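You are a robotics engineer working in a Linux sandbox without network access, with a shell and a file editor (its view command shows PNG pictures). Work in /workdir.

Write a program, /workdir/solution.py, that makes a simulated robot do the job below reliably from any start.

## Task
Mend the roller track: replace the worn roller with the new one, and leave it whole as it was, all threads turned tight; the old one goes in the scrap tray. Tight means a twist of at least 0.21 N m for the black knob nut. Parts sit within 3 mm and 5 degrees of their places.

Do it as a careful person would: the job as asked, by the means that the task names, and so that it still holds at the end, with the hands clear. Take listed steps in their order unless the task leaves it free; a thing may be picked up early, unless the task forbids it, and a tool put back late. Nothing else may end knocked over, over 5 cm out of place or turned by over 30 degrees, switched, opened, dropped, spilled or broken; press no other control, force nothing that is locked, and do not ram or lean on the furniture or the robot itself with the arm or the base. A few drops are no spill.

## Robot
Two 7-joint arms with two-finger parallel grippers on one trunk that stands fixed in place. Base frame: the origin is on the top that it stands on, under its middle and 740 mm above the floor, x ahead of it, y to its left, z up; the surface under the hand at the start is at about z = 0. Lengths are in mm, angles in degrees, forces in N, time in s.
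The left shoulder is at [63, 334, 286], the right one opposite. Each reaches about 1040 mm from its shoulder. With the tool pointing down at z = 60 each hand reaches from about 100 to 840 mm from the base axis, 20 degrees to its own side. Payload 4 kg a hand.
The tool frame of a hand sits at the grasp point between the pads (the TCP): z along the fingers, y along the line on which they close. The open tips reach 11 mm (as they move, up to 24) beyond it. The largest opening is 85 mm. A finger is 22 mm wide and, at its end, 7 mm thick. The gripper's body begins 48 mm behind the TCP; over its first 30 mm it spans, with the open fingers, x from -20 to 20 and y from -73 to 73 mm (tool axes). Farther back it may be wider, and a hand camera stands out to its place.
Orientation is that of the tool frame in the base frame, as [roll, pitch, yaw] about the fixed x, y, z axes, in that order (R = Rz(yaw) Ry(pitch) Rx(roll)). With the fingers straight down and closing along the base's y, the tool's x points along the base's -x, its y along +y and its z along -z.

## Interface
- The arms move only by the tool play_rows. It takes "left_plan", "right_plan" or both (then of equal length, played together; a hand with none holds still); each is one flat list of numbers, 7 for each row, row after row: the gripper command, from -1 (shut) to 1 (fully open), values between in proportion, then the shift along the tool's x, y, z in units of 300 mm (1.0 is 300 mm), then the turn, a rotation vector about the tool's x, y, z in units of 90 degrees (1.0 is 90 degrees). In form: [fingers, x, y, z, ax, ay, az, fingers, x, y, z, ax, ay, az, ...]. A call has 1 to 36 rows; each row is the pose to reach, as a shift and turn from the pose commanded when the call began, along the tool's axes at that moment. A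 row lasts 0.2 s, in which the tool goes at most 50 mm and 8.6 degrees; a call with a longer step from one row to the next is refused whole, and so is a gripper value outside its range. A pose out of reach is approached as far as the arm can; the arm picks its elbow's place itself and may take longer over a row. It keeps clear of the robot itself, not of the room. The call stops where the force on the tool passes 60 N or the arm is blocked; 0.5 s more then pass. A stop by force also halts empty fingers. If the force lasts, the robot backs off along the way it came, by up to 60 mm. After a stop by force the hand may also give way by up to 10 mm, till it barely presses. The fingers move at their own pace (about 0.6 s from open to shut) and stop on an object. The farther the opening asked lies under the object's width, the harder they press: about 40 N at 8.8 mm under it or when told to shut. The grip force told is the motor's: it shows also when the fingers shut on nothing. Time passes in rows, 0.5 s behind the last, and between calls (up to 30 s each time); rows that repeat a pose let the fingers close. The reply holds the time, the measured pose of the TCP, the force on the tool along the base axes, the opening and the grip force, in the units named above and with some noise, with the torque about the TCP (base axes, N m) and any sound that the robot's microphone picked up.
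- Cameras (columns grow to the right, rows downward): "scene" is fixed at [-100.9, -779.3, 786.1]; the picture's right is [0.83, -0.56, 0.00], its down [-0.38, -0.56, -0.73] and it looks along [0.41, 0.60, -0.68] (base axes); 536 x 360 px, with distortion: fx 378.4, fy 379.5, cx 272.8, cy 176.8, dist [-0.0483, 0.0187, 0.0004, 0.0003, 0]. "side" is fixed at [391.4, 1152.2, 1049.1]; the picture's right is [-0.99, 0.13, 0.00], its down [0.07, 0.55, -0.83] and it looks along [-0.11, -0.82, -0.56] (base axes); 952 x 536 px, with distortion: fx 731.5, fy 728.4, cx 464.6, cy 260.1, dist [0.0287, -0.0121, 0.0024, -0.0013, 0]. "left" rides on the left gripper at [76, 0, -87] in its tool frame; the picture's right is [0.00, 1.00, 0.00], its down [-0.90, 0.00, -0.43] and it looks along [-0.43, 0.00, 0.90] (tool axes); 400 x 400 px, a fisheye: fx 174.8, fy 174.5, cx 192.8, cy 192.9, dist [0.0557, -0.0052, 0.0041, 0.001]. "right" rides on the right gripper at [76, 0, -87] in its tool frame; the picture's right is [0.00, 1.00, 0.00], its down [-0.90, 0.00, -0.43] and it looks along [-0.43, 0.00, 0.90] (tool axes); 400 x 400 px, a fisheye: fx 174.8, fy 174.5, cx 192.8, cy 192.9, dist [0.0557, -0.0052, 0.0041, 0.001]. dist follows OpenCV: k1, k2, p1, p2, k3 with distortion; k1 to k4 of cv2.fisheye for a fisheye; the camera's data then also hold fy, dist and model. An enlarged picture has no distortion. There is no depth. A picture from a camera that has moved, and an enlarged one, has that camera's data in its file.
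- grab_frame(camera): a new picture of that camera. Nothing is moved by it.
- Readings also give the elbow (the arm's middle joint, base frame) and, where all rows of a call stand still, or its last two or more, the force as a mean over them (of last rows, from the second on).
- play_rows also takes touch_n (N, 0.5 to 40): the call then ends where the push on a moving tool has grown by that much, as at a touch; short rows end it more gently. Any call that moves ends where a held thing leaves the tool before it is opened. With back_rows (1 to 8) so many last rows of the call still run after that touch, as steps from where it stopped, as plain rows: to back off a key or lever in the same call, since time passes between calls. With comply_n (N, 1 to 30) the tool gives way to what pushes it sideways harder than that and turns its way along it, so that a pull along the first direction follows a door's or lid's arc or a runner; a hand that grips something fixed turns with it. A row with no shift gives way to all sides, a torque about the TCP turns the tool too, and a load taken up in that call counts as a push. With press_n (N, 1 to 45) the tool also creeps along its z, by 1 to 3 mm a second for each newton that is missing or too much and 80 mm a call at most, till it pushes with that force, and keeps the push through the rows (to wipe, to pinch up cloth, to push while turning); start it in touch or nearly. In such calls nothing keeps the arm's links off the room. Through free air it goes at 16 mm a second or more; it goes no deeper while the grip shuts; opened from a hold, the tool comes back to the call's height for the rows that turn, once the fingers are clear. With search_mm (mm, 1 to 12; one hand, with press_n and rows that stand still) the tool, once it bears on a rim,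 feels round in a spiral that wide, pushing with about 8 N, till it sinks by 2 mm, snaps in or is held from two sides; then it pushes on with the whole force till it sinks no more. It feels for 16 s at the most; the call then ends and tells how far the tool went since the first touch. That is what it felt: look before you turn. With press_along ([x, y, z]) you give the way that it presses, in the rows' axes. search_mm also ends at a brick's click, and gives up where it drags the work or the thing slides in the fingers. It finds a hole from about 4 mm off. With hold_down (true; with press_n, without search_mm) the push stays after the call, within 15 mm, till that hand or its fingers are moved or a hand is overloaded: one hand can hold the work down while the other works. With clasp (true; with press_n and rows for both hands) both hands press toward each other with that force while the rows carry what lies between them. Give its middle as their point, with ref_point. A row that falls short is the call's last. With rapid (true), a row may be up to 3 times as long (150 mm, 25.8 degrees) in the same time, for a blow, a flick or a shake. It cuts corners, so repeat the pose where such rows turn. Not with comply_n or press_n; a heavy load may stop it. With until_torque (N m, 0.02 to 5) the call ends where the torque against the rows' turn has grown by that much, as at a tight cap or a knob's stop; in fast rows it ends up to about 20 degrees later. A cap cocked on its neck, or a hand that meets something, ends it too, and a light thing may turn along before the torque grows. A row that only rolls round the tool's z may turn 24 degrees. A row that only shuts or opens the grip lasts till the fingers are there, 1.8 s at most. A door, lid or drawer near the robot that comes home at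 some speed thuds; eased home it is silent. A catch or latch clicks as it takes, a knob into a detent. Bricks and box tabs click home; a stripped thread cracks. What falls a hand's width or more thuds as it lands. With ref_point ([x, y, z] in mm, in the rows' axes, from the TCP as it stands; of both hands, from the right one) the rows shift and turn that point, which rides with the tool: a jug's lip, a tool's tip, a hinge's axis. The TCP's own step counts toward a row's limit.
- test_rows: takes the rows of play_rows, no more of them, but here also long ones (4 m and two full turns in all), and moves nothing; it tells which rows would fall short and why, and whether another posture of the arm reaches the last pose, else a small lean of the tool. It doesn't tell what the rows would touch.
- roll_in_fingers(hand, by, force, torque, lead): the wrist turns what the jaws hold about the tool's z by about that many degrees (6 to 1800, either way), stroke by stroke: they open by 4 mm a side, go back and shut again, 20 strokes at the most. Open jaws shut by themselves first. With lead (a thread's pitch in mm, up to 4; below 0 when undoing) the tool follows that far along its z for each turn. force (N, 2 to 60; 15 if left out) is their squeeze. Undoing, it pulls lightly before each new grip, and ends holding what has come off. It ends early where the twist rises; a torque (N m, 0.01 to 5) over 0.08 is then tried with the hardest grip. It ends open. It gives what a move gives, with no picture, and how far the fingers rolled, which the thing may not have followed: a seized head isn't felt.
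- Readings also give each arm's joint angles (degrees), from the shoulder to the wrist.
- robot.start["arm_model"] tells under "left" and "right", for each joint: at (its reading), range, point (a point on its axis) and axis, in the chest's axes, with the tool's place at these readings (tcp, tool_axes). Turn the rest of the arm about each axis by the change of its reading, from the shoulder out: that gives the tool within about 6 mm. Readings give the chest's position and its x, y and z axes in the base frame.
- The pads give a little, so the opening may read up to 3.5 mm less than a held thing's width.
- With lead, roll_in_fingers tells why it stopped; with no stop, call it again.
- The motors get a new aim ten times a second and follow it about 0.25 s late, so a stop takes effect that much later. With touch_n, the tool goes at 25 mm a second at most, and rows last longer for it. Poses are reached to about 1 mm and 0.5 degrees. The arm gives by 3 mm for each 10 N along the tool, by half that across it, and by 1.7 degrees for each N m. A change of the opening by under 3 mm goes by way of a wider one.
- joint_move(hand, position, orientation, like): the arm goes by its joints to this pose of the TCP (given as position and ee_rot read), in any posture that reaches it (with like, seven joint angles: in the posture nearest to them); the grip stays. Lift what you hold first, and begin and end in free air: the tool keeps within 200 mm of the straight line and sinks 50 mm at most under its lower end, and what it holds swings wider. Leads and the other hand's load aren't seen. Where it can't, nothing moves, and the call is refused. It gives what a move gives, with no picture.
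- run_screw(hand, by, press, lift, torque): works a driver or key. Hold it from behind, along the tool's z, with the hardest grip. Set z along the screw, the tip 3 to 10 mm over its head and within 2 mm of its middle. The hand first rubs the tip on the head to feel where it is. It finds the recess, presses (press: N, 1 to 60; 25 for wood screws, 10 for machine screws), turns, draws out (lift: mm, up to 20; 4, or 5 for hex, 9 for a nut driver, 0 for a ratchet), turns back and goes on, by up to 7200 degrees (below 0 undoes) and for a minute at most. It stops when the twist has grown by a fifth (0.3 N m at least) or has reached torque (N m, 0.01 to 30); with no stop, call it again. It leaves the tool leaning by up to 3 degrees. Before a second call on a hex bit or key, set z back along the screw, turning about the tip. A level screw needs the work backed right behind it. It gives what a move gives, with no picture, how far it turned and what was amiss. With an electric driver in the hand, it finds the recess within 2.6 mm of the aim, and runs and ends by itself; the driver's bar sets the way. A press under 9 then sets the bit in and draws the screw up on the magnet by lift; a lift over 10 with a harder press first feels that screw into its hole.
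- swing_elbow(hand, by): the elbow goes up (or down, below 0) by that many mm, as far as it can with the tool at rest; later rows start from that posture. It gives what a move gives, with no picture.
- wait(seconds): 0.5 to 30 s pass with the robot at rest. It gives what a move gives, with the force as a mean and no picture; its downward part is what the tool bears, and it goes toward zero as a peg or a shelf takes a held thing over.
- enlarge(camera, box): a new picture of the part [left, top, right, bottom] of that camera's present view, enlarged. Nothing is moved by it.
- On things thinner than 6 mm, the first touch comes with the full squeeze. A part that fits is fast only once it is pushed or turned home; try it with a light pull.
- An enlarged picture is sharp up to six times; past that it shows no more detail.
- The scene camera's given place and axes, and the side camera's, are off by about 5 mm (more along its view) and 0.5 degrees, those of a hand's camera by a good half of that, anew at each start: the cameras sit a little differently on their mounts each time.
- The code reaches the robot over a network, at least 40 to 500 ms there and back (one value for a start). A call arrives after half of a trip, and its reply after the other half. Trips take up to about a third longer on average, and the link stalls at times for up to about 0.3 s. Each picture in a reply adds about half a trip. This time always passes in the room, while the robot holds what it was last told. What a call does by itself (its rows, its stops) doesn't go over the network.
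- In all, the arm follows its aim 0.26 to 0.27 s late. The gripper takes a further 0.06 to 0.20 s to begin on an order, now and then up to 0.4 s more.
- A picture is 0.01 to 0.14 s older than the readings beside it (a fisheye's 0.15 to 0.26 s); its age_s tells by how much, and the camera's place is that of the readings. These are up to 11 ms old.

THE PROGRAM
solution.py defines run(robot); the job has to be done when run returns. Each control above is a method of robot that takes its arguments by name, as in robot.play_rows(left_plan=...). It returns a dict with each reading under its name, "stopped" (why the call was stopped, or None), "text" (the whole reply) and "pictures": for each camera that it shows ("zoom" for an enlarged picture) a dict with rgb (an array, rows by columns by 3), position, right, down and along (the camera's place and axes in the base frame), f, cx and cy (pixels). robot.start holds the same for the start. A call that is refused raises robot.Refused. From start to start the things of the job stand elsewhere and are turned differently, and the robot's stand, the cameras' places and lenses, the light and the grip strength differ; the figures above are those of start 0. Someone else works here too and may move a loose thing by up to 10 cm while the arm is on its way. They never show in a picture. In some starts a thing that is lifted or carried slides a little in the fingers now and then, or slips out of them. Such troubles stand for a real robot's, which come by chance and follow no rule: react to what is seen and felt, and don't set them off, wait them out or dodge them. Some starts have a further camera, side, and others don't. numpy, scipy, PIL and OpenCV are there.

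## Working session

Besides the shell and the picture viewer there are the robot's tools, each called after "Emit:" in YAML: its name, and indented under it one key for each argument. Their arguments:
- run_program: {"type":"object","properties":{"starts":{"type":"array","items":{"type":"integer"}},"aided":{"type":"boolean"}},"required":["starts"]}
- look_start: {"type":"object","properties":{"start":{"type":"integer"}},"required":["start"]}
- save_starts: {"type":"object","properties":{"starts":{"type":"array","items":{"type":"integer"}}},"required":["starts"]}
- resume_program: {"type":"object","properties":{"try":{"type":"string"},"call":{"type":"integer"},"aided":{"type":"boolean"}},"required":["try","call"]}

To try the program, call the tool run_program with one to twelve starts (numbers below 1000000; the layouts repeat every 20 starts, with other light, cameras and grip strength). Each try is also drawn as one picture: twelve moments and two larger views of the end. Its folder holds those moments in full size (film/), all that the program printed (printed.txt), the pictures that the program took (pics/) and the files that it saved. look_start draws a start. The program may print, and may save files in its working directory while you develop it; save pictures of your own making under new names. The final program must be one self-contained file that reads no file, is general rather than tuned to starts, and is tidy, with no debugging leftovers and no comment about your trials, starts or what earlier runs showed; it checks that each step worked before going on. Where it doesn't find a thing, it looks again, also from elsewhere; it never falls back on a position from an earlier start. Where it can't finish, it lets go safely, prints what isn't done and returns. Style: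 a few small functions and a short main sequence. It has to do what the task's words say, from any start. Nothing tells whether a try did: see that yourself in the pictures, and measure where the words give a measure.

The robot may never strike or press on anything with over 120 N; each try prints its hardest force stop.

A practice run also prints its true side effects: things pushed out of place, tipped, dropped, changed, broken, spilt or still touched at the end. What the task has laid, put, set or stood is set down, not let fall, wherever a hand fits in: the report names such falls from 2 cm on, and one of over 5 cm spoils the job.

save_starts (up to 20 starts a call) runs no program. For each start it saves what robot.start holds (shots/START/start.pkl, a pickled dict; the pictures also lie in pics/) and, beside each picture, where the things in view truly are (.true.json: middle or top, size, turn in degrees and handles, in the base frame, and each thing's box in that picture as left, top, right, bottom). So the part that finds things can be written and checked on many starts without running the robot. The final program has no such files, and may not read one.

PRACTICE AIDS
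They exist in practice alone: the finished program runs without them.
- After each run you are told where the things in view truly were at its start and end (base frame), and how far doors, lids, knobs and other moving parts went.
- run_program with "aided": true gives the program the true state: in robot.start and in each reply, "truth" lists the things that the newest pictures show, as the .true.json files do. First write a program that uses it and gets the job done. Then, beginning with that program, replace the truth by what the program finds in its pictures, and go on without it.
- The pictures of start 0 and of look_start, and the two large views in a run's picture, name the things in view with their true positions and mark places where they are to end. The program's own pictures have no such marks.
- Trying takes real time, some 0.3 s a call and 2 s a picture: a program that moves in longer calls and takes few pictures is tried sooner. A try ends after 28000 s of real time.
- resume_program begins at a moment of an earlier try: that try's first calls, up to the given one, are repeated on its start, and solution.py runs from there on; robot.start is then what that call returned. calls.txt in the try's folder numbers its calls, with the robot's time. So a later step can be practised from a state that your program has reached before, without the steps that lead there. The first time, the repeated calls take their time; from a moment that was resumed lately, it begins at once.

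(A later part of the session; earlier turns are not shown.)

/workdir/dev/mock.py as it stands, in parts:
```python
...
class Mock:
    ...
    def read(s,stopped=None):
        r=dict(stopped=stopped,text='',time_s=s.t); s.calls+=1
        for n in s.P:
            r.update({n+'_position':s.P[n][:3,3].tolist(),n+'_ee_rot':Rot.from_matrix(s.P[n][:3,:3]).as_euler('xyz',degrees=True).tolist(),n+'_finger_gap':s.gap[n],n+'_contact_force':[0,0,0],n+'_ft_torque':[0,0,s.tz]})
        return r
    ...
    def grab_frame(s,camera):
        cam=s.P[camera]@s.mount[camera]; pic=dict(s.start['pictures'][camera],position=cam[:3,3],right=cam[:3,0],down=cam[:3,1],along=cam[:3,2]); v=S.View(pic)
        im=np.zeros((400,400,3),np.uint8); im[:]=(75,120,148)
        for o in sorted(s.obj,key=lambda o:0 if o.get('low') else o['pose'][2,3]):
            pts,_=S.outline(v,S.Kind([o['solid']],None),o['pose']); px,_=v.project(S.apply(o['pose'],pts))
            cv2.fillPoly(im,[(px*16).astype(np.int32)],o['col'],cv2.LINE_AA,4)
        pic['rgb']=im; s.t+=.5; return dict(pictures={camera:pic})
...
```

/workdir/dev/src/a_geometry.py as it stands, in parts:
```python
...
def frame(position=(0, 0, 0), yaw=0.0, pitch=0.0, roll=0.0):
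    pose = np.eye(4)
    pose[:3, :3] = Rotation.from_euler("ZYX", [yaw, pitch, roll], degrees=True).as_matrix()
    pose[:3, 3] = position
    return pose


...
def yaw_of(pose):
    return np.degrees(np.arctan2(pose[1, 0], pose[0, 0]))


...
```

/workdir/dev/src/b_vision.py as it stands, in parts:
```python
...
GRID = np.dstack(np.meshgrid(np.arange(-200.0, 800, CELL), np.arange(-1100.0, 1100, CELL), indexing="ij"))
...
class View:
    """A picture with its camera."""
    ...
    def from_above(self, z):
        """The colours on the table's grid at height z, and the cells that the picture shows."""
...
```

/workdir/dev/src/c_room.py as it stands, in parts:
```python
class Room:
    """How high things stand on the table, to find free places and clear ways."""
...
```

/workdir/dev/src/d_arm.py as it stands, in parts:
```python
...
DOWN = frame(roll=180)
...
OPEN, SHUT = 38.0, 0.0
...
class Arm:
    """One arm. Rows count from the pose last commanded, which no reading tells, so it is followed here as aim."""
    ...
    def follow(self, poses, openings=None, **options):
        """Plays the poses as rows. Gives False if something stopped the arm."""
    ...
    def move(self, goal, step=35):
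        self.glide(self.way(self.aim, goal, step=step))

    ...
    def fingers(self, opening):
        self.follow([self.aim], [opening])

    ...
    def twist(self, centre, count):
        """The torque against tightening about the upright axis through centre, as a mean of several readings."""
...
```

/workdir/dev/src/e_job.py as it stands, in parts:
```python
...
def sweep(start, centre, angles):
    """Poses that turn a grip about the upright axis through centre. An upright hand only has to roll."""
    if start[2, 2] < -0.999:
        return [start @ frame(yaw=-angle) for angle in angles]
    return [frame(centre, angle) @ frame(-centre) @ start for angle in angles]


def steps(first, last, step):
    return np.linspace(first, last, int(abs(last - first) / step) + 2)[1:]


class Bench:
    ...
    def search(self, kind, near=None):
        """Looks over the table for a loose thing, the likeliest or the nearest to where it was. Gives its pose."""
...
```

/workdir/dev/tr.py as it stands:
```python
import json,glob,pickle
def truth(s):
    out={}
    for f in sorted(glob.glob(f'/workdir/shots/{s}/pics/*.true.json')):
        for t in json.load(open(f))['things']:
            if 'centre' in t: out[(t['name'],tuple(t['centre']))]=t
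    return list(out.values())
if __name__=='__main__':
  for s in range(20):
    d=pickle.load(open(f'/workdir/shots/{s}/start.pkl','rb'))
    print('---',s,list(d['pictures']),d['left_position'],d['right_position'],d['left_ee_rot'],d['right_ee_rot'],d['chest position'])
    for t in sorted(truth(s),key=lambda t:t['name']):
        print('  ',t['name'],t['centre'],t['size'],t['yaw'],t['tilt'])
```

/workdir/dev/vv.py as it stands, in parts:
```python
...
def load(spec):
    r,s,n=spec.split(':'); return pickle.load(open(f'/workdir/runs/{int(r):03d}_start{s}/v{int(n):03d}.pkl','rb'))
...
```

View /tmp/m1.png

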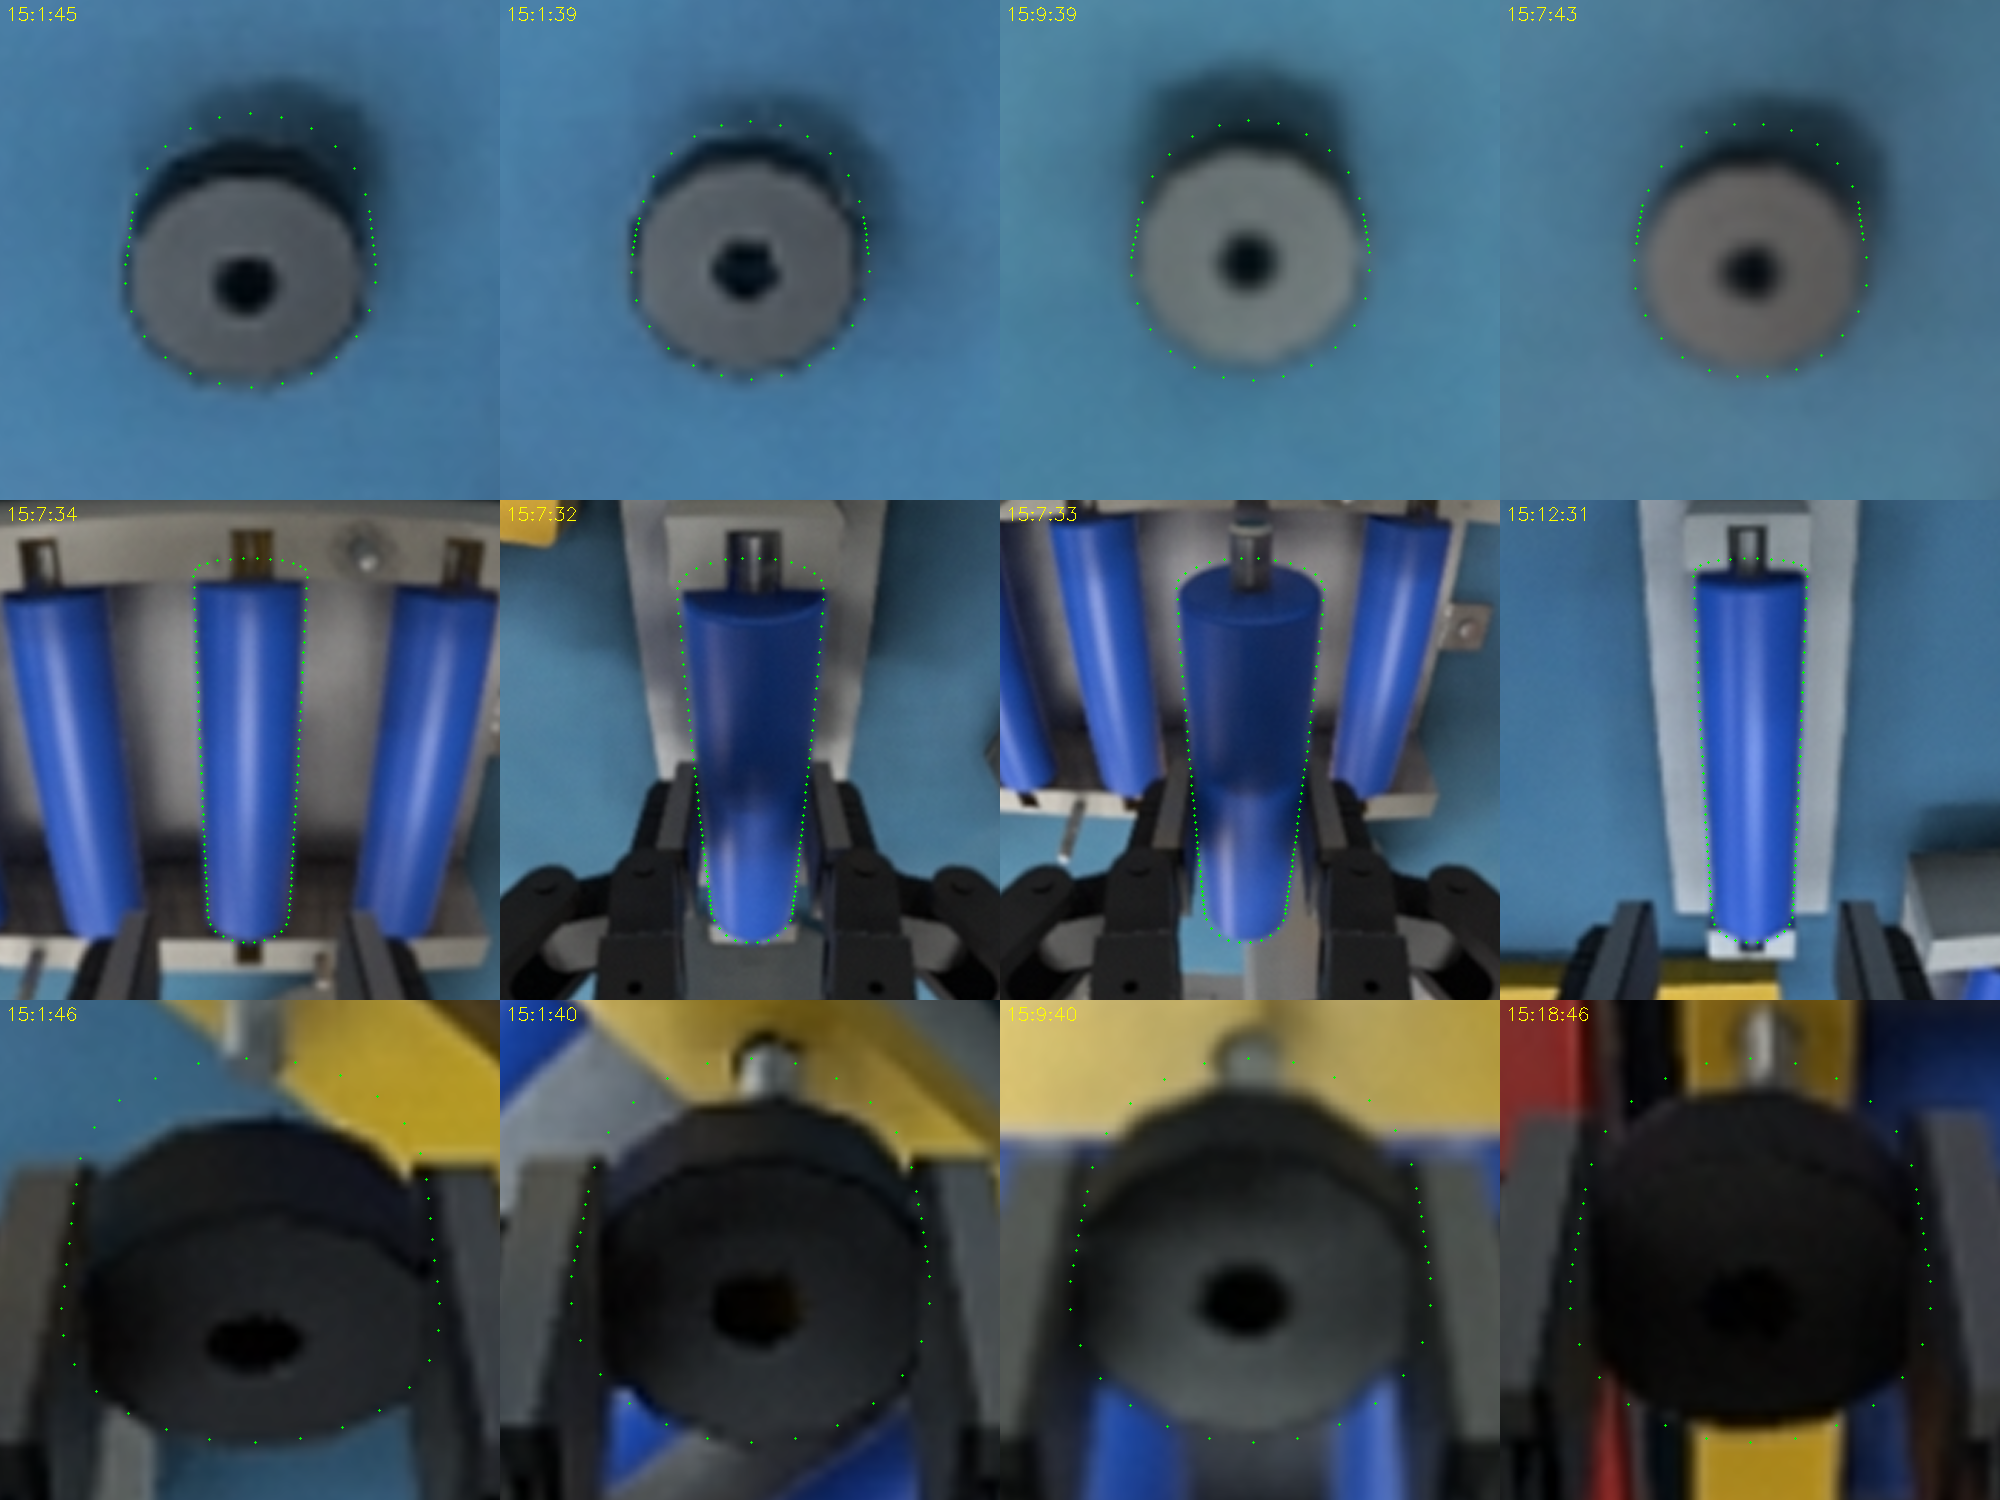

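View /workdir/runs/015_start14/film.png

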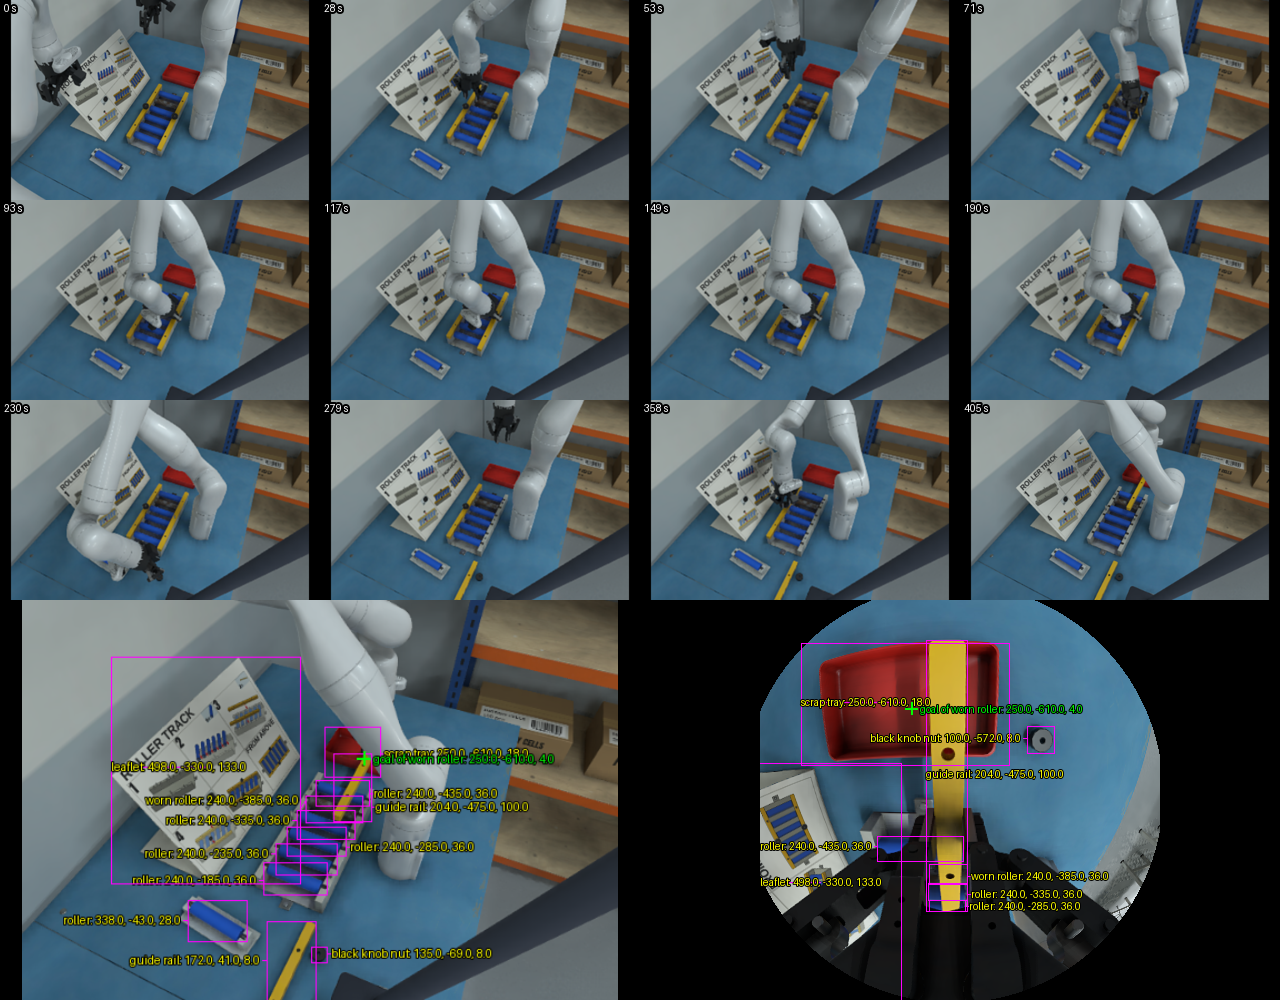

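View /workdir/runs/015_start3/film.png

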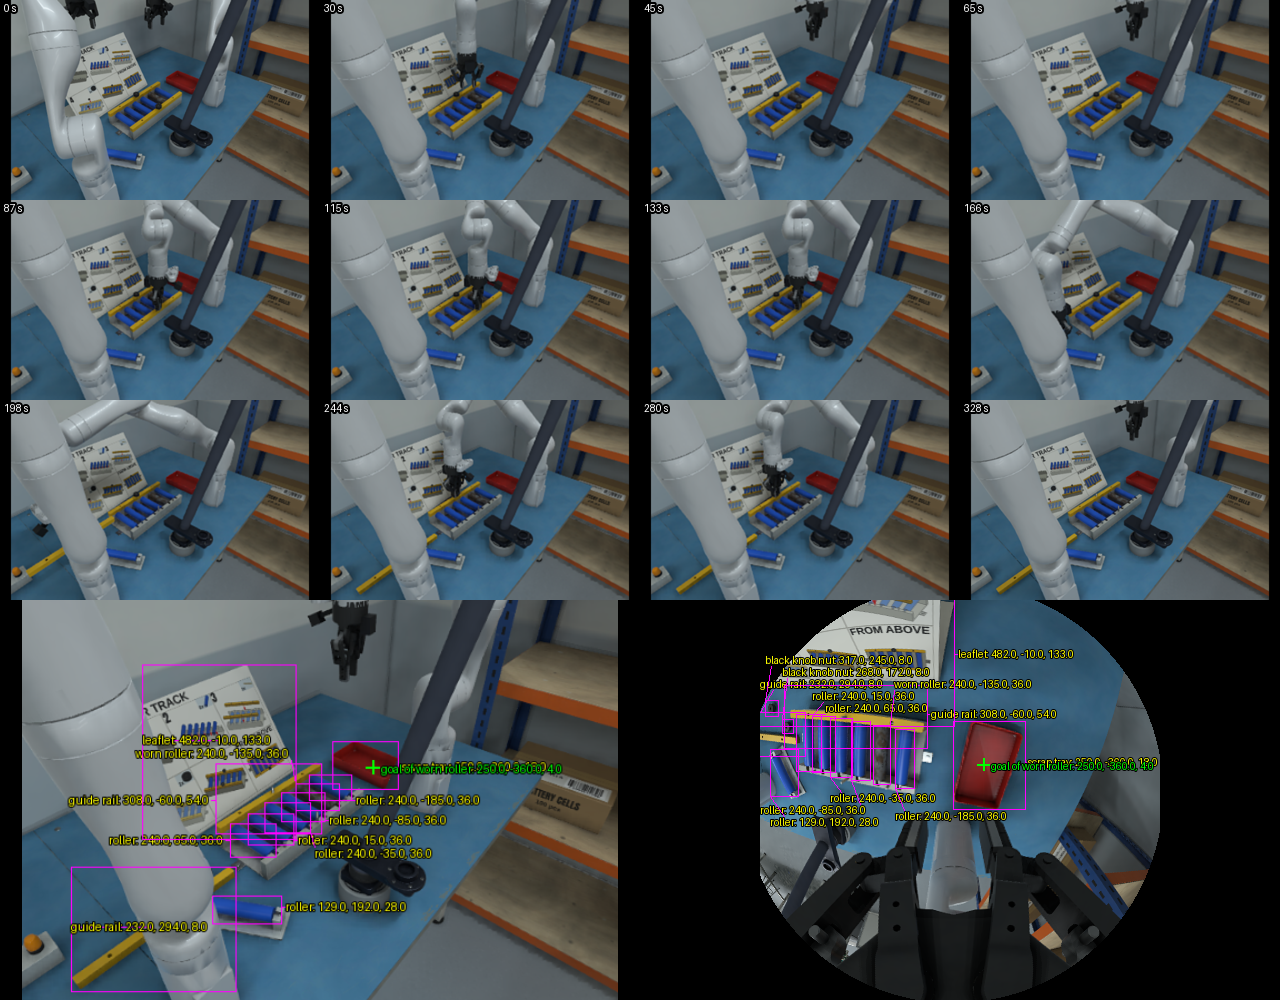

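```bash
cd /workdir; cp solution.py dev/sol_015.py; tail -3 runs/015_start14/calls.txt; tail -3 runs/015_start13/calls.txt; cat > solution.py <<'EOF'
def run(robot):
    print(robot.start['text'][:1500])
    r = robot.swing_elbow(hand='right', by=300)
    print(r['text'][:1200])
EOF
```

```text
135 398.9 s grab_frame
136 401.6 s play_rows
137 404.5 s play_rows
148 514.9 s play_rows
149 517.4 s play_rows
150 519.0 s play_rows
```

Emit:
resume_program:
  try: "015_start2"
  call: 73

```text
start 2: the program ran to its end; ended at 203 s after 1 calls; force stops 0; side effects: none; picture: runs/016_start2/film.png
truly, at the start (base frame, mm): roller middle [290.0, 115.0, 36.0], turned -90.0 degrees; roller middle [290.0, 65.0, 36.0], turned -90.0 degrees; roller middle [290.0, 15.0, 36.0], turned -90.0 degrees; roller middle [290.0, -35.0, 36.0], turned -90.0 degrees; roller middle [359.0, 240.0, 28.0], turned -124.0 degrees; roller middle [290.0, -135.0, 36.0], turned -90.0 degrees; guide rail middle [222.0, -10.0, 54.0], turned -90.0 degrees; guide rail middle [358.0, -10.0, 54.0], turned -90.0 degrees; black knob nut middle [222.0, -10.0, 70.0], turned -90.0 degrees; black knob nut middle [358.0, -10.0, 70.0], turned -90.0 degrees; worn roller middle [290.0, -85.0, 36.0], turned -90.0 degrees; scrap tray top [300.0, -310.0, 4.0], turned -90.0 degrees; leaflet middle [560.0, -121.0, 133.0], turned -98.0 degrees; scrap tray middle [300.0, -310.0, 18.0], turned -90.0 degrees; roller rest middle [360.0, 240.0, 17.0], turned -124.0 degrees
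truly, at the end (base frame, mm): roller middle [290.0, 115.0, 36.0], turned -90.0 degrees; roller middle [290.0, 65.0, 36.0], turned -90.0 degrees; roller middle [290.0, 15.0, 36.0], turned -90.0 degrees; roller middle [290.0, -35.0, 36.0], turned -90.0 degrees; roller middle [359.0, 240.0, 28.0], turned -124.0 degrees; roller middle [290.0, -135.0, 36.0], turned -90.0 degrees; guide rail middle [208.0, 342.0, 8.0], turned -90.0 degrees; guide rail middle [358.0, -10.0, 54.0], turned -90.0 degrees; black knob nut middle [124.0, 136.0, 8.0], turned -125.0 degrees; black knob nut middle [358.0, -10.0, 70.0], turned -90.0 degrees; worn roller middle [290.0, -85.0, 36.0], turned -90.0 degrees; scrap tray top [300.0, -310.0, 4.0], turned -90.0 degrees; roller rest middle [360.0, 240.0, 17.0], turned -124.0 degrees; signal lamp middle [370.0, 520.0, 45.0], turned -90.0 degrees; thumb nut middle [225.0, 595.0, 8.0], turned -90.0 degrees; contact head middle [370.0, 570.0, 29.0], turned -90.0 degrees
time_s: 201.8
left_position: [159.6, 680.3, 400.1]
left_ee_rot: [180.0, 0.1, 75.0]
left_contact_force: [0.1, 0.6, 0.1]
left_ft_torque: [0.02, -0.02, 0.03]
left_finger_gap: 37.7
left_grasp_force: 0.0
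left_joint angles: [-72.6, 6.8, 2.1, 82.1, -0.3, 91.2, -0.4]
left_elbow: [67.8, 376.2, 703.0]
right_position: [207.3, 338.8, 247.0]
right_ee_rot: [179.9, -0.2, 90.1]
right_contact_force: [-0.1, 0.0, 1.5]
right_ft_torque: [0.02, 0.01, -0.03]
right_finger_gap: 37.7
right_grasp_force: 0.1
right_joint angles: [77.4, 68.3, -22.8, 1.2, 22.6, 110.4, 12.3]
right_elbow: [150.2, 47.2, 445.2]
right hand out of reach, approached as far as the arm can: row 4 (row 4: joint 4 at its end (1 is at the shoulder); short by 13.0 mm and 0.0 degrees)
right joints allow a turn about the tool's z of: [180.0, -160.0]
chest position: [0.0, -0.1, 285.6]
chest axes: [[1.0, 0.0, 0.0], [0.0, 1.0, 0.0], [0.0, 0.0, 1.0]]
time_s: 202.7
left_position: [159.6, 680.3, 400.0]
left_ee_rot: [180.0, 0.1, 75.0]
left_contact_force: [1.0, 0.1, -0.4]
left_ft_torque: [-0.01, -0.02, -0.01]
left_finger_gap: 37.7
left_grasp_force: 0.0
left_joint angles: [-72.6, 6.8, 2.1, 82.1, -0.3, 91.2, -0.4]
left_elbow: [67.8, 376.2, 703.0]
right_position: [206.8, 338.7, 246.2]
right_ee_rot: [179.9, -0.2, 90.1]
right_contact_force: [0.0, 0.4, 0.1]
right_ft_torque: [-0.01, -0.01, 0.01]
right_finger_gap: 37.7
right_grasp_force: 0.0
right_joint angles: [77.4, 68.4, -22.7, 1.1, 22.6, 110.4, 12.3]
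right_elbow: [152.1, 48.0, 443.0]
right hand out of reach, approached as far as the arm can: row 1
chest position: [0.0, -0.1, 285.6]
chest axes: [[1.0, 0.0, 0.0], [0.0, 1.0, 0.0], [0.0, 0.0, 1.0]]
```

```bash
cd /workdir; cp dev/sol_015.py solution.py; cd dev; cat > rm.py <<'EOF'
import sys; from vv import *
exec(open('/workdir/dev/src/c_room.py').read(),globals())
from tr import truth
ims=[]
for spec in sys.argv[1:]:
    r,s,ns_=spec.split(':'); ds=[load(f'{r}:{s}:{n}') for n in ns_.split(',')]
    d0=load(f'{r}:{s}:1'); c=np.mean([t['centre'] for t in d0['truth'] if t['name']=='guide rail' and 'centre' in t],0)
    views=[View(d['pic'],d['corr']) for d in ds]
    room=Room(views,frame(c,-90))
    rgb=np.zeros(GRID.shape[:2]+(3,));w=np.zeros(GRID.shape[:2])
    for v in views:
        a,seen=v.from_above(0); rgb+=a*seen[...,None]; w+=seen
    rgb/=np.maximum(w,1)[...,None]
    t=cv2.applyColorMap(np.clip((room.top+50)*1.2,0,255).astype(np.uint8),cv2.COLORMAP_JET)
    ims.append(np.hstack([rgb[::-1,::-1,::-1].astype(np.uint8),t[::-1,::-1]]))
cv2.imwrite('/tmp/m1.png',cv2.resize(np.vstack(ims),None,fx=1.3,fy=1.3))
EOF
python3 rm.py 15:3:24,25,26 15:14:24,25,26 15:14:5,6,7 15:18:24,25,26
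```

```text
(no output)
```

View /tmp/m1.png

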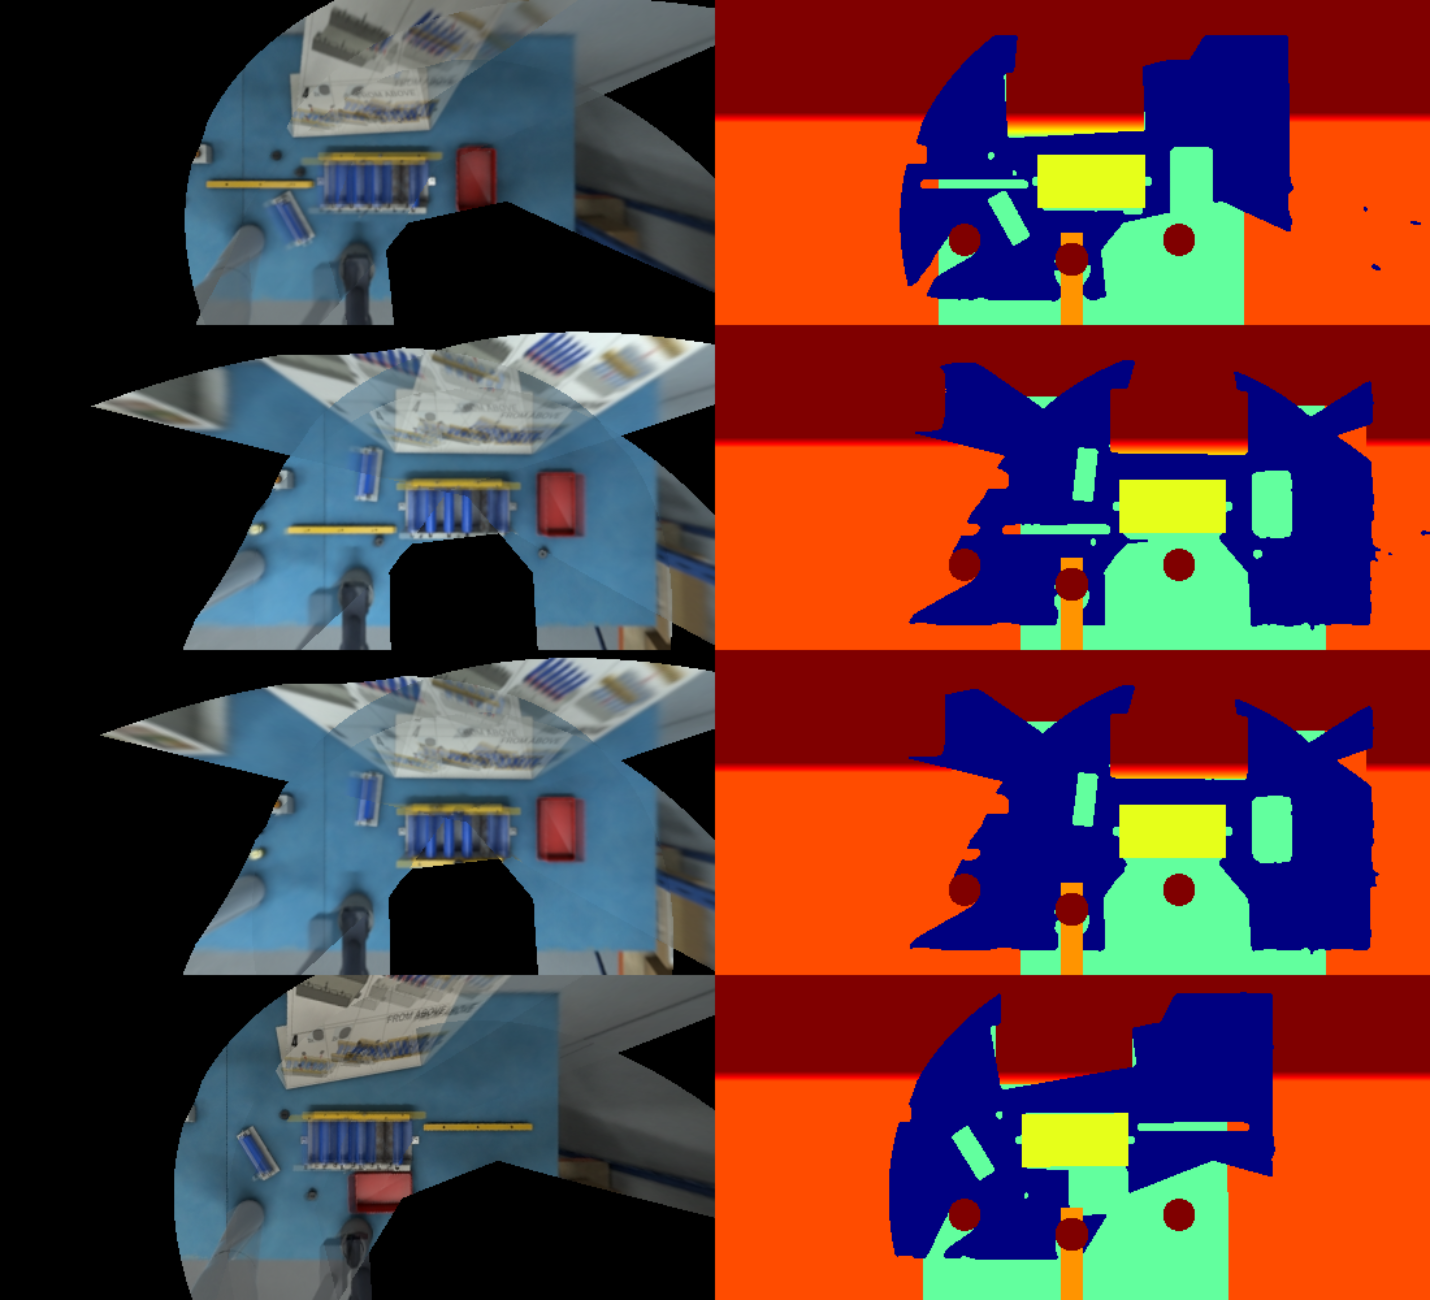

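```bash
cd /workdir; for s in 0 4 7 9 12 18; do echo; echo "=== $s"; sed 's/  */ /g' runs/015_start$s/printed.txt | python3 -c "
import sys,re
on=False;o=''
for l in sys.stdin:
    if '> screw_on' in l: o+='\n--'+l.split('screw_on')[1].strip()+': '
    m=re.search(r' f (\d+) \[.until_torque.\] \[(.*?)\].*Tz (\S+) gap (\S+) ?(stop)?',l)
    if m:
        h=float(m[2].split()[3])
        if m[1]!='1' and not m[5]: o+='.'
        else: o+=' %s%.0f%s/%s/%s'%('' if m[1]=='1' else '|',h,'*' if m[5] else '',m[3],m[4])
    elif ' twist ' in l: o+='(%s)'%l.split()[-1]
    elif \"f 1 ['touch\" in l: o+='G'
o=re.sub(r'(\.G)+',lambda m:'[%d strokes]'%(len(m[0])//2),o)
for k in o.split('\n'): print(k if len(k)<1100 else k[:550]+' ...... '+k[-550:])
"; done
```

```text
=== 0

--far knob: [7 strokes] |-103*/-0.33/25.6 -105*/-0.32/25.6(0.11) -108*/-0.38/25.6(-0.08) -111*/-0.39/25.6(-0.13) -111*/-0.46/25.6(-0.01) -112*/-0.33/25.6(-0.04) -112*/-0.27/25.6(-0.08)G 158*/-0.21/26.0(-0.18) 156*/-0.23/25.4(-0.03) 155*/-0.41/25.4(-0.07) 154*/-0.38/25.8(-0.12) 153*/-0.4/25.4(-0.22) 153*/-0.37/25.7(0.06) 152*/-0.41/25.7(-0.15) 151*/-0.45/25.7(-0.10) 150*/-0.54/25.7(-0.24) 148*/-0.26/25.6(0.04) 147*/-0.36/25.6(0.02) 145*/-0.24/25.8(-0.14) 144*/-0.37/25.7(-0.09) 143*/-0.17/25.9(-0.08) 141*/-0.25/26.0(0.10) 141*/-0.27/25.7(-0.23) 139*/-0.32/26.1(-0.10) 139*/-0.2/25.7(-0.19) 138*/-0.3/25.5(-0.01) 138*/-0.35/25.5(0.01) 137*/-0.28/25.5(0.00) 136*/-0.36/25.5(-0.12) 136*/-0.26/25.5(-0.05) 135*/-0.19/26.0(-0.06) 134*/-0.22/25.6(-0.08) 134*/-0.24/26.0(-0.24) 134*/-0.31/25.8(-0.13) 133*/-0.36/26.2(-0.13) 132*/-0.33/25.9(-0.20) 132*/-0.31/25.6(-0.17) 131*/-0.17/25.9(-0.05) 131*/-0.19/25.8(0.12) 130*/-0.26/25.9(0.04) 129*/-0.12/25.9(0.17) 129*/-0.24/25.9(0.09) 129*/-0.13/25.9(-0.25) 128*/-0.24/25.9(-0.13) 127*/-0.22/25.9(0.20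) 126*/-0.08/25.9(0.11) 125*/0.03/26.3(0.33)(0.33)

=== 4

--far knob: [7 strokes] |-96*/-0.1/27.4 -101/0.16/27.4(0.20) -107/0.06/27.0(-0.02) -113/0.05/26.0(-0.03) -117*/-0.1/26.0(-0.06) -119*/-0.23/25.4(-0.06)G 151*/-0.18/25.8(-0.16) 148*/-0.36/25.6(-0.04) 147*/-0.27/25.6(0.02) 146*/-0.2/25.6(0.10) 145*/-0.34/25.6(0.04) 144*/-0.21/25.6(-0.00) 143*/-0.2/25.6(0.08) 142*/-0.36/25.6(0.01) 141*/-0.4/25.6(-0.00) 141*/-0.23/25.6(0.03) 140*/-0.4/25.6(-0.08) 139*/-0.39/25.6(-0.11) 139*/-0.4/25.6(0.02) 138*/-0.11/25.6(-0.06) 137*/-0.43/25.6(-0.16) 136*/-0.37/25.5(-0.08) 135*/-0.28/25.4(-0.23) 134*/-0.43/25.4(-0 ...... .28/27.8(-0.01) 43*/-0.41/27.8(0.13) 38/0.19/27.5(0.14) 34/0.15/27.4(-0.16) 28/-0.08/26.7(-0.04) 24/0.18/26.1(-0.07) 22*/-0.29/26.1(0.15) 21*/-0.14/25.7(-0.22) 21*/-0.18/25.7(-0.02) 21*/-0.12/25.7(0.08) 19*/0.11/26.5(0.24) 19*/-0.09/26.3(0.20) 18*/-0.03/26.5(0.51)(0.20) 18*/-0.02/25.9(0.15) 18*/0.23/26.6(0.10) 18*/0.15/26.1(0.29) 16*/0.05/26.6(0.35)(0.17) 16*/0.1/26.2(0.41)(0.29) 16*/0.24/26.3(0.31) 16*/0.16/26.3(0.16) 16*/0.01/26.3(0.30) 17*/0.06/26.3(0.20) 16*/0.09/26.3(0.13) 16*/-0.14/26.3(0.17) 16*/-0.06/26.3(0.21) 16*/0.11/26.3(0.35)(0.33)

=== 7

--far knob: [7 strokes] |-93*/-0.22/27.9 -96*/-0.23/27.7(-0.08) -102/0.14/27.4(0.00) -107/0.0/26.8(-0.04) -112/0.24/25.9(0.07)

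=== 9

--far knob: [8 strokes] |109*/-0.28/25.8 106*/-0.3/25.9(-0.14) 104*/-0.12/25.9(-0.04) 102*/-0.23/25.9(0.04) 101*/-0.15/25.9(-0.21) 100*/-0.35/25.9(-0.09) 100*/-0.21/25.9(-0.19) 99*/-0.36/25.9(-0.03) 95*/-0.33/25.9(-0.10) 94*/-0.36/25.9(-0.22) 93*/-0.46/25.4(-0.07) 90*/-0.22/25.5(0.09) 90*/-0.42/25.5(-0.00) 88*/-0.42/25.9(-0.12) 87*/-0.31/25.6(-0.06) 86*/-0.48/25.5(-0.19) 84*/-0.41/25.5(-0.10) 83*/-0.4/26.0(-0.06) 82*/-0.41/25.7(-0.07) 80*/-0.34/25.9(-0.02) 79*/-0.31/26.0(-0.16) 79*/-0.25/26.2(-0.18) 78*/-0.35/25.3(-0.01) 78*/-0.3/25.3(-0.07) 77*/-0.33/26.3(-0.01) 76*/-0.2/26.1(-0.00) 76*/-0.3/25.9(-0.13) 75*/-0.2/25.8(0.14) 75*/-0.23/25.8(-0.05) 74*/-0.07/25.8(0.37)(0.07) 74*/-0.18/25.8(0.19) 72*/-0.07/26.3(0.25) 68/0.47/26.7(0.56)(0.31)
--near knob: [18 strokes] |5*/-0.06/27.8 3*/-0.12/27.3(0.12) 2*/0.14/26.9(0.24) -3/0.56/26.4(0.51)(0.26) -4*/-0.2/26.0(0.36)(0.01) -5*/-0.43/26.0(0.24) -8*/-0.12/26.0(0.43)(0.20) -10*/-0.3/26.0(-0.14) -10*/-0.24/26.0(-0.13) -13*/-0.2/26.0(-0.03) -14*/-0.11/26.0(0.01) -15*/-0.24/26.0(-0.03) -16*/-0.11/26.0(0.18) -17*/-0.06/26.0(0.29) -17*/-0.09/26.0(-0.07) -18*/0.05/26.0(0.50)(0.30)

=== 12

--far knob: [7 strokes] |-83*/-0.08/27.4 -84*/0.0/26.9(0.08) -85*/0.02/26.2(-0.02) -87*/-0.35/26.2(-0.11) -88*/-0.32/25.8(-0.10) -89*/-0.35/25.8(-0.15) -90*/-0.18/25.6(-0.06) -91*/-0.28/25.6(-0.09) -92*/-0.32/25.6(-0.15) -92*/-0.39/25.6(-0.10) -94*/-0.51/25.7(-0.14) -94*/-0.37/25.5(-0.11) -95*/-0.45/25.7(-0.13) -96*/-0.38/25.5(-0.14) -97*/-0.48/25.4(-0.17) -98*/-0.34/25.9(-0.10) -99*/-0.46/25.7(-0.10) -100*/-0.39/25.7(-0.05) -101*/-0.36/25.7(-0.12) -102*/-0.28/25.7(0.05) -103*/-0.29/26.1(0.04) -103*/-0.26/25.6(-0.07) -104*/-0.35/25.9(-0.15) -10 ...... 2) -105*/-0.09/26.1(-0.06) -105*/-0.31/26.0(-0.18) -106*/-0.19/26.2(0.03) -107*/-0.22/26.2(0.13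) -107*/-0.29/26.2(-0.04) -108*/0.0/26.2(0.05) -108*/-0.07/26.2(0.01) -108*/-0.29/26.2(0.11) -108*/-0.24/26.2(0.05) -108*/-0.25/26.2(0.20) -109*/0.02/26.2(0.05) -109*/-0.14/26.2(0.10) -110*/-0.1/26.2(0.20) -110*/-0.22/26.2(0.17) -110*/-0.03/26.2(0.14) -110*/0.03/26.2(0.02) -110*/-0.18/26.2(0.13) -111*/0.09/26.4(0.13) -112*/-0.07/26.3(0.26) -112*/0.14/26.5(0.31) -117/0.58/26.9(0.36)(0.30) -119*/-0.03/26.8(0.25) -119*/-0.1/26.8(0.29) -124/0.5/27.6(0.21)

=== 18

--far knob: [7 strokes] |-53*/-0.35/25.7 -54*/-0.39/25.7(-0.03) -56*/-0.43/25.7(-0.06) -56*/-0.39/25.6(-0.10) -58*/-0.45/25.6(-0.10) -59*/-0.33/25.8(-0.05) -60*/-0.37/25.5(-0.15) -61*/-0.48/25.8(-0.14) -62*/-0.38/25.3(-0.11) -63*/-0.34/25.5(-0.08) -65*/-0.28/25.6(-0.08) -66*/-0.17/25.6(-0.13) -66*/-0.36/25.6(-0.09) -68*/-0.34/25.6(-0.09) -68*/-0.32/25.6(-0.02) -69*/-0.17/25.6(-0.09) -70*/-0.18/25.6(-0.12) -71*/-0.25/26.0(0.02) -72*/-0.16/25.8(-0.18) -73*/-0.35/25.8(-0.11) -73*/-0.2/26.0(0.14) -74*/-0.3/26.0(0.01) -75*/-0.18/26.3(-0.11) -75*/-0.13/26.3(0.00) -76*/-0.18/26.3(0.06) -76*/-0.12/26.3(0.22) -77*/-0.08/26.3(0.34)(0.36)
--near knob: [7 strokes] |-68*/-0.15/25.7 -72*/-0.3/25.7(-0.05)G 198*/-0.17/26.1(0.02) 195*/-0.28/25.6(-0.18) 193*/-0.14/25.6(-0.19) 192*/-0.09/25.6(-0.09) 191*/-0.27/25.6(-0.02) 190*/-0.29/25.6(0.04) 190*/-0.31/25.6(-0.16) 189*/-0.17/25.6(-0.16) 187*/-0.37/25.6(-0.03) 185*/-0.33/25.6(0.04) 183*/-0.25/25.6(-0.09) 182*/-0.26/25.5(0.01) 181*/-0.38/25.8(0.05) 179*/-0.45/25.6(0.02) 178*/-0.41/25.7(0.04) 176*/-0.35/25.7(-0.09) 176*/-0.32/25.6(0.08) 175*/-0.21/25.8(-0.24) 174*/-0.44/25.8(-0.28) 173*/-0.29/25.7(-0.06) 172*/-0.24/25.7(-0.31) 171*/-0.43 ...... 2/26.5(-0.22) 117/0.13/25.9(-0.25) |115*/-0.13/25.9 114*/0.17/25.9(0.13) 113*/0.28/26.3(0.27) 113*/0.3/26.3(0.34)(0.23) 111*/0.01/26.3(0.05) 112*/-0.03/26.3(0.23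) 107/0.44/26.6(0.21) 102/0.46/27.0(0.25) 96/0.49/27.4(0.13) 91/0.41/28.2(-0.15) 89*/-0.2/28.2(-0.03) 87*/-0.34/27.4(-0.03) 82/0.07/27.7(0.13) 77/0.08/26.7(-0.25) 71/0.07/26.0(-0.12) 69*/-0.31/26.0(-0.18) 68*/0.0/25.7(0.14) 68*/0.08/25.7(0.30) 67*/-0.1/25.7(0.15) 67*/0.1/25.7(0.20) 65*/0.05/26.4(0.20) 66*/0.27/26.4(0.23) 66*/0.14/25.7(0.01) 66*/-0.08/25.7(0.19) 66*/0.02/25.7(0.45)(0.41)
```

```bash
cd /workdir; grep -n -E " (66[0-9]|67[0-9]|68[0-9]|69[0-9])\.[0-9] s" runs/015_start1/calls.txt | head -20; grep -E " (114[0-9]|115[0-9]|116[0-9])\.[0-9] s" runs/015_start1/calls.txt | head -12
cat > dev/exp.sh <<'EOF'
#!/bin/bash
cd /workdir/dev/src; cat a_geometry.py b_vision.py c_room.py d_arm.py e_job.py "../$1" > ../../solution.py
EOF
chmod +x dev/exp.sh
cat > dev/x1.py <<'EOF'

np.set_printoptions(precision=2, suppress=True, linewidth=200)
def knob_yaw(robot, c):
    T=[t for t in robot.grab_frame(camera='right')['truth'] if t['name']=='black knob nut' and 'centre' in t]
    T=[t for t in T if np.linalg.norm(t['centre']-c)<20]
    return T[0]['yaw'] if T else None
def run(robot):
    arm=Arm(robot,'right'); arm.opening=OPEN; c=np.array([358,-260,69.5])
    start=arm.pose; start[:3,:3]=(frame(yaw=yaw_of(start))@DOWN)[:3,:3]; start[:3,3]=(358,-260,88)
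    arm.move(start); arm.fingers(SHUT); print('yaw',knob_yaw(robot,c),'grip',arm.read('grasp_force'))
    arm.follow(sweep(start,c,-steps(0,230,20)))
    # open and regrip so as to have room
    arm.follow([arm.aim,*sweep(start,c,-steps(230,90,20))],[OPEN]*99); arm.fingers(SHUT)
    for a in range(95,215,5):
        arm.follow(sweep(start,c,[-a])); t0=arm.read('ft_torque')[2]; g=arm.read('finger_gap')
        ts=[arm.twist(c,1) for _ in range(2)]
        print(a,'head %.1f'%yaw_of(arm.pose),'Tz',t0,np.array(ts),'gap',g,'F',arm.read('contact_force'),'knob',knob_yaw(robot,c))
        if g>27.5 and t0>0.3: break
EOF
dev/exp.sh x1.py
```

```text
204:204 662.0 s play_rows
205:205 663.1 s play_rows
206:206 664.4 s play_rows
207:207 672.5 s play_rows
208:208 675.6 s play_rows
209:209 680.7 s play_rows
210:210 681.8 s play_rows
211:211 683.3 s play_rows
212:212 691.4 s play_rows
213:213 695.4 s play_rows
214:214 696.6 s play_rows
215:215 698.0 s wait
216:216 699.3 s wait
451 1141.6 s play_rows
452 1142.7 s play_rows
453 1144.2 s play_rows
454 1149.3 s play_rows
455 1154.4 s play_rows
456 1155.5 s play_rows
457 1156.8 s play_rows
458 1158.9 s play_rows
459 1160.1 s play_rows
460 1161.5 s wait
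461 1162.8 s wait
462 1164.0 s play_rows
```

Emit:
resume_program:
  try: "015_start1"
  call: 210
  aided: true

```text
start 1: the program ran to its end; ended at 780 s after 90 calls; force stops 0; side effects: rt nut1 is still touched; picture: runs/017_start1/film.png
truly, at the start (base frame, mm): roller middle [290.0, -135.0, 36.0], turned -90.0 degrees; roller middle [290.0, -185.0, 36.0], turned -90.0 degrees; roller middle [290.0, -235.0, 36.0], turned -90.0 degrees; roller middle [290.0, -285.0, 36.0], turned -90.0 degrees; roller middle [364.0, 23.0, 28.0], turned -58.0 degrees; roller middle [290.0, -385.0, 36.0], turned -90.0 degrees; guide rail middle [222.0, -260.0, 54.0], turned -90.0 degrees; guide rail middle [358.0, -260.0, 54.0], turned -90.0 degrees; black knob nut middle [222.0, -260.0, 70.0], turned -90.0 degrees; black knob nut middle [358.0, -260.0, 70.0], turned -90.0 degrees; worn roller middle [290.0, -335.0, 36.0], turned -90.0 degrees; scrap tray top [300.0, -560.0, 4.0], turned -90.0 degrees; leaflet middle [548.0, -326.0, 133.0], turned -83.0 degrees; scrap tray middle [300.0, -560.0, 18.0], turned -90.0 degrees; roller rest middle [363.0, 24.0, 17.0], turned -58.0 degrees
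truly, at the end (base frame, mm): roller middle [290.0, -135.0, 36.0], turned -90.0 degrees; roller middle [290.0, -185.0, 36.0], turned -90.0 degrees; roller middle [290.0, -235.0, 36.0], turned -90.0 degrees; roller middle [290.0, -285.0, 36.0], turned -90.0 degrees; roller middle [290.0, -335.0, 36.0], turned -90.0 degrees; roller middle [290.0, -385.0, 36.0], turned -90.0 degrees; guide rail middle [149.0, 41.0, 8.0], turned -90.0 degrees; guide rail middle [359.0, -259.0, 54.0], turned -90.0 degrees; black knob nut middle [219.0, -33.0, 8.0], turned -127.0 degrees; black knob nut middle [358.0, -260.0, 69.0], turned 93.0 degrees; worn roller middle [303.0, -557.0, 18.0], turned -90.0 degrees; scrap tray top [300.0, -560.0, 4.0], turned -90.0 degrees; leaflet middle [548.0, -326.0, 133.0], turned -83.0 degrees; roller rest middle [364.0, 22.0, 17.0], turned -58.0 degrees; scrap tray middle [300.0, -560.0, 18.0], turned -90.0 degrees
yaw 30.0 grip 47.9
95 head 58.3 Tz 0.05 [-0.02  0.01] gap 26.1 F [-4.   0.3 -0.1] knob 169.0
100 head 53.5 Tz 0.07 [-0.02 -0.01] gap 26.1 F [-3.7  1.6 -0.1] knob 165.0
105 head 48.4 Tz -0.06 [-0.04 -0.03] gap 26.1 F [0.4 0.2 0.4] knob 160.0
110 head 43.3 Tz 0.02 [-0.01  0.  ] gap 26.1 F [-3.9  1.8 -3.9] knob 155.0
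115 head 38.7 Tz 0.03 [-0.01 -0.05] gap 26.1 F [-3.3  0.6 -3.6] knob 150.0
120 head 33.3 Tz 0.05 [-0.03 -0.04] gap 26.1 F [-3.2 -0.5 -3.7] knob 145.0
125 head 28.5 Tz 0.19 [0.03 0.12] gap 25.8 F [ 0.1  1.  -2.8] knob 141.0
130 head 23.6 Tz 0.12 [-0.03  0.17] gap 25.8 F [ 0.3  0.2 -2. ] knob 136.0
135 head 18.5 Tz 0.15 [0.2  0.18] gap 25.8 F [-0.2  0.1 -0.8] knob 131.0
140 head 13.5 Tz 0.36 [0.04 0.07] gap 25.8 F [-1.5  3.6 -3.5] knob 126.0
145 head 8.6 Tz 0.31 [-0.06 -0.04] gap 26.1 F [-2.8  1.5 -3.4] knob 122.0
150 head 3.8 Tz 0.51 [-0.06  0.08] gap 26.1 F [-2.1  1.7 -4.2] knob 117.0
155 head -1.2 Tz 0.38 [0.06 0.24] gap 26.1 F [ 1.6 -0.5 -1.2] knob 112.0
160 head -6.2 Tz 0.49 [0.35 0.2 ] gap 26.1 F [-0.1 -1.3 -0.4] knob 108.0
165 head -11.0 Tz 0.54 [0.27 0.24] gap 26.1 F [-0.2 -0.6 -4.6] knob 103.0
170 head -15.9 Tz 0.7 [0.35 0.2 ] gap 26.1 F [-0.2 -0.4  0.1] knob 99.0
175 head -20.9 Tz 0.83 [0.45 0.2 ] gap 26.3 F [-0.4 -3.9  0.3] knob 95.0
180 head -26.1 Tz 0.72 [0.24 0.44] gap 26.9 F [-2.8  0.8 -0.7] knob 94.0
185 head -31.0 Tz 0.47 [0.37 0.15] gap 27.1 F [ 0.1 -2.9  0.3] knob 93.0
190 head -36.2 Tz 0.46 [0.38 0.18] gap 27.4 F [ 0.2  0.9 -2.4] knob 93.0
195 head -41.4 Tz 0.38 [0.1  0.16] gap 28.0 F [-1.8  0.2 -5.6] knob 93.0
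```

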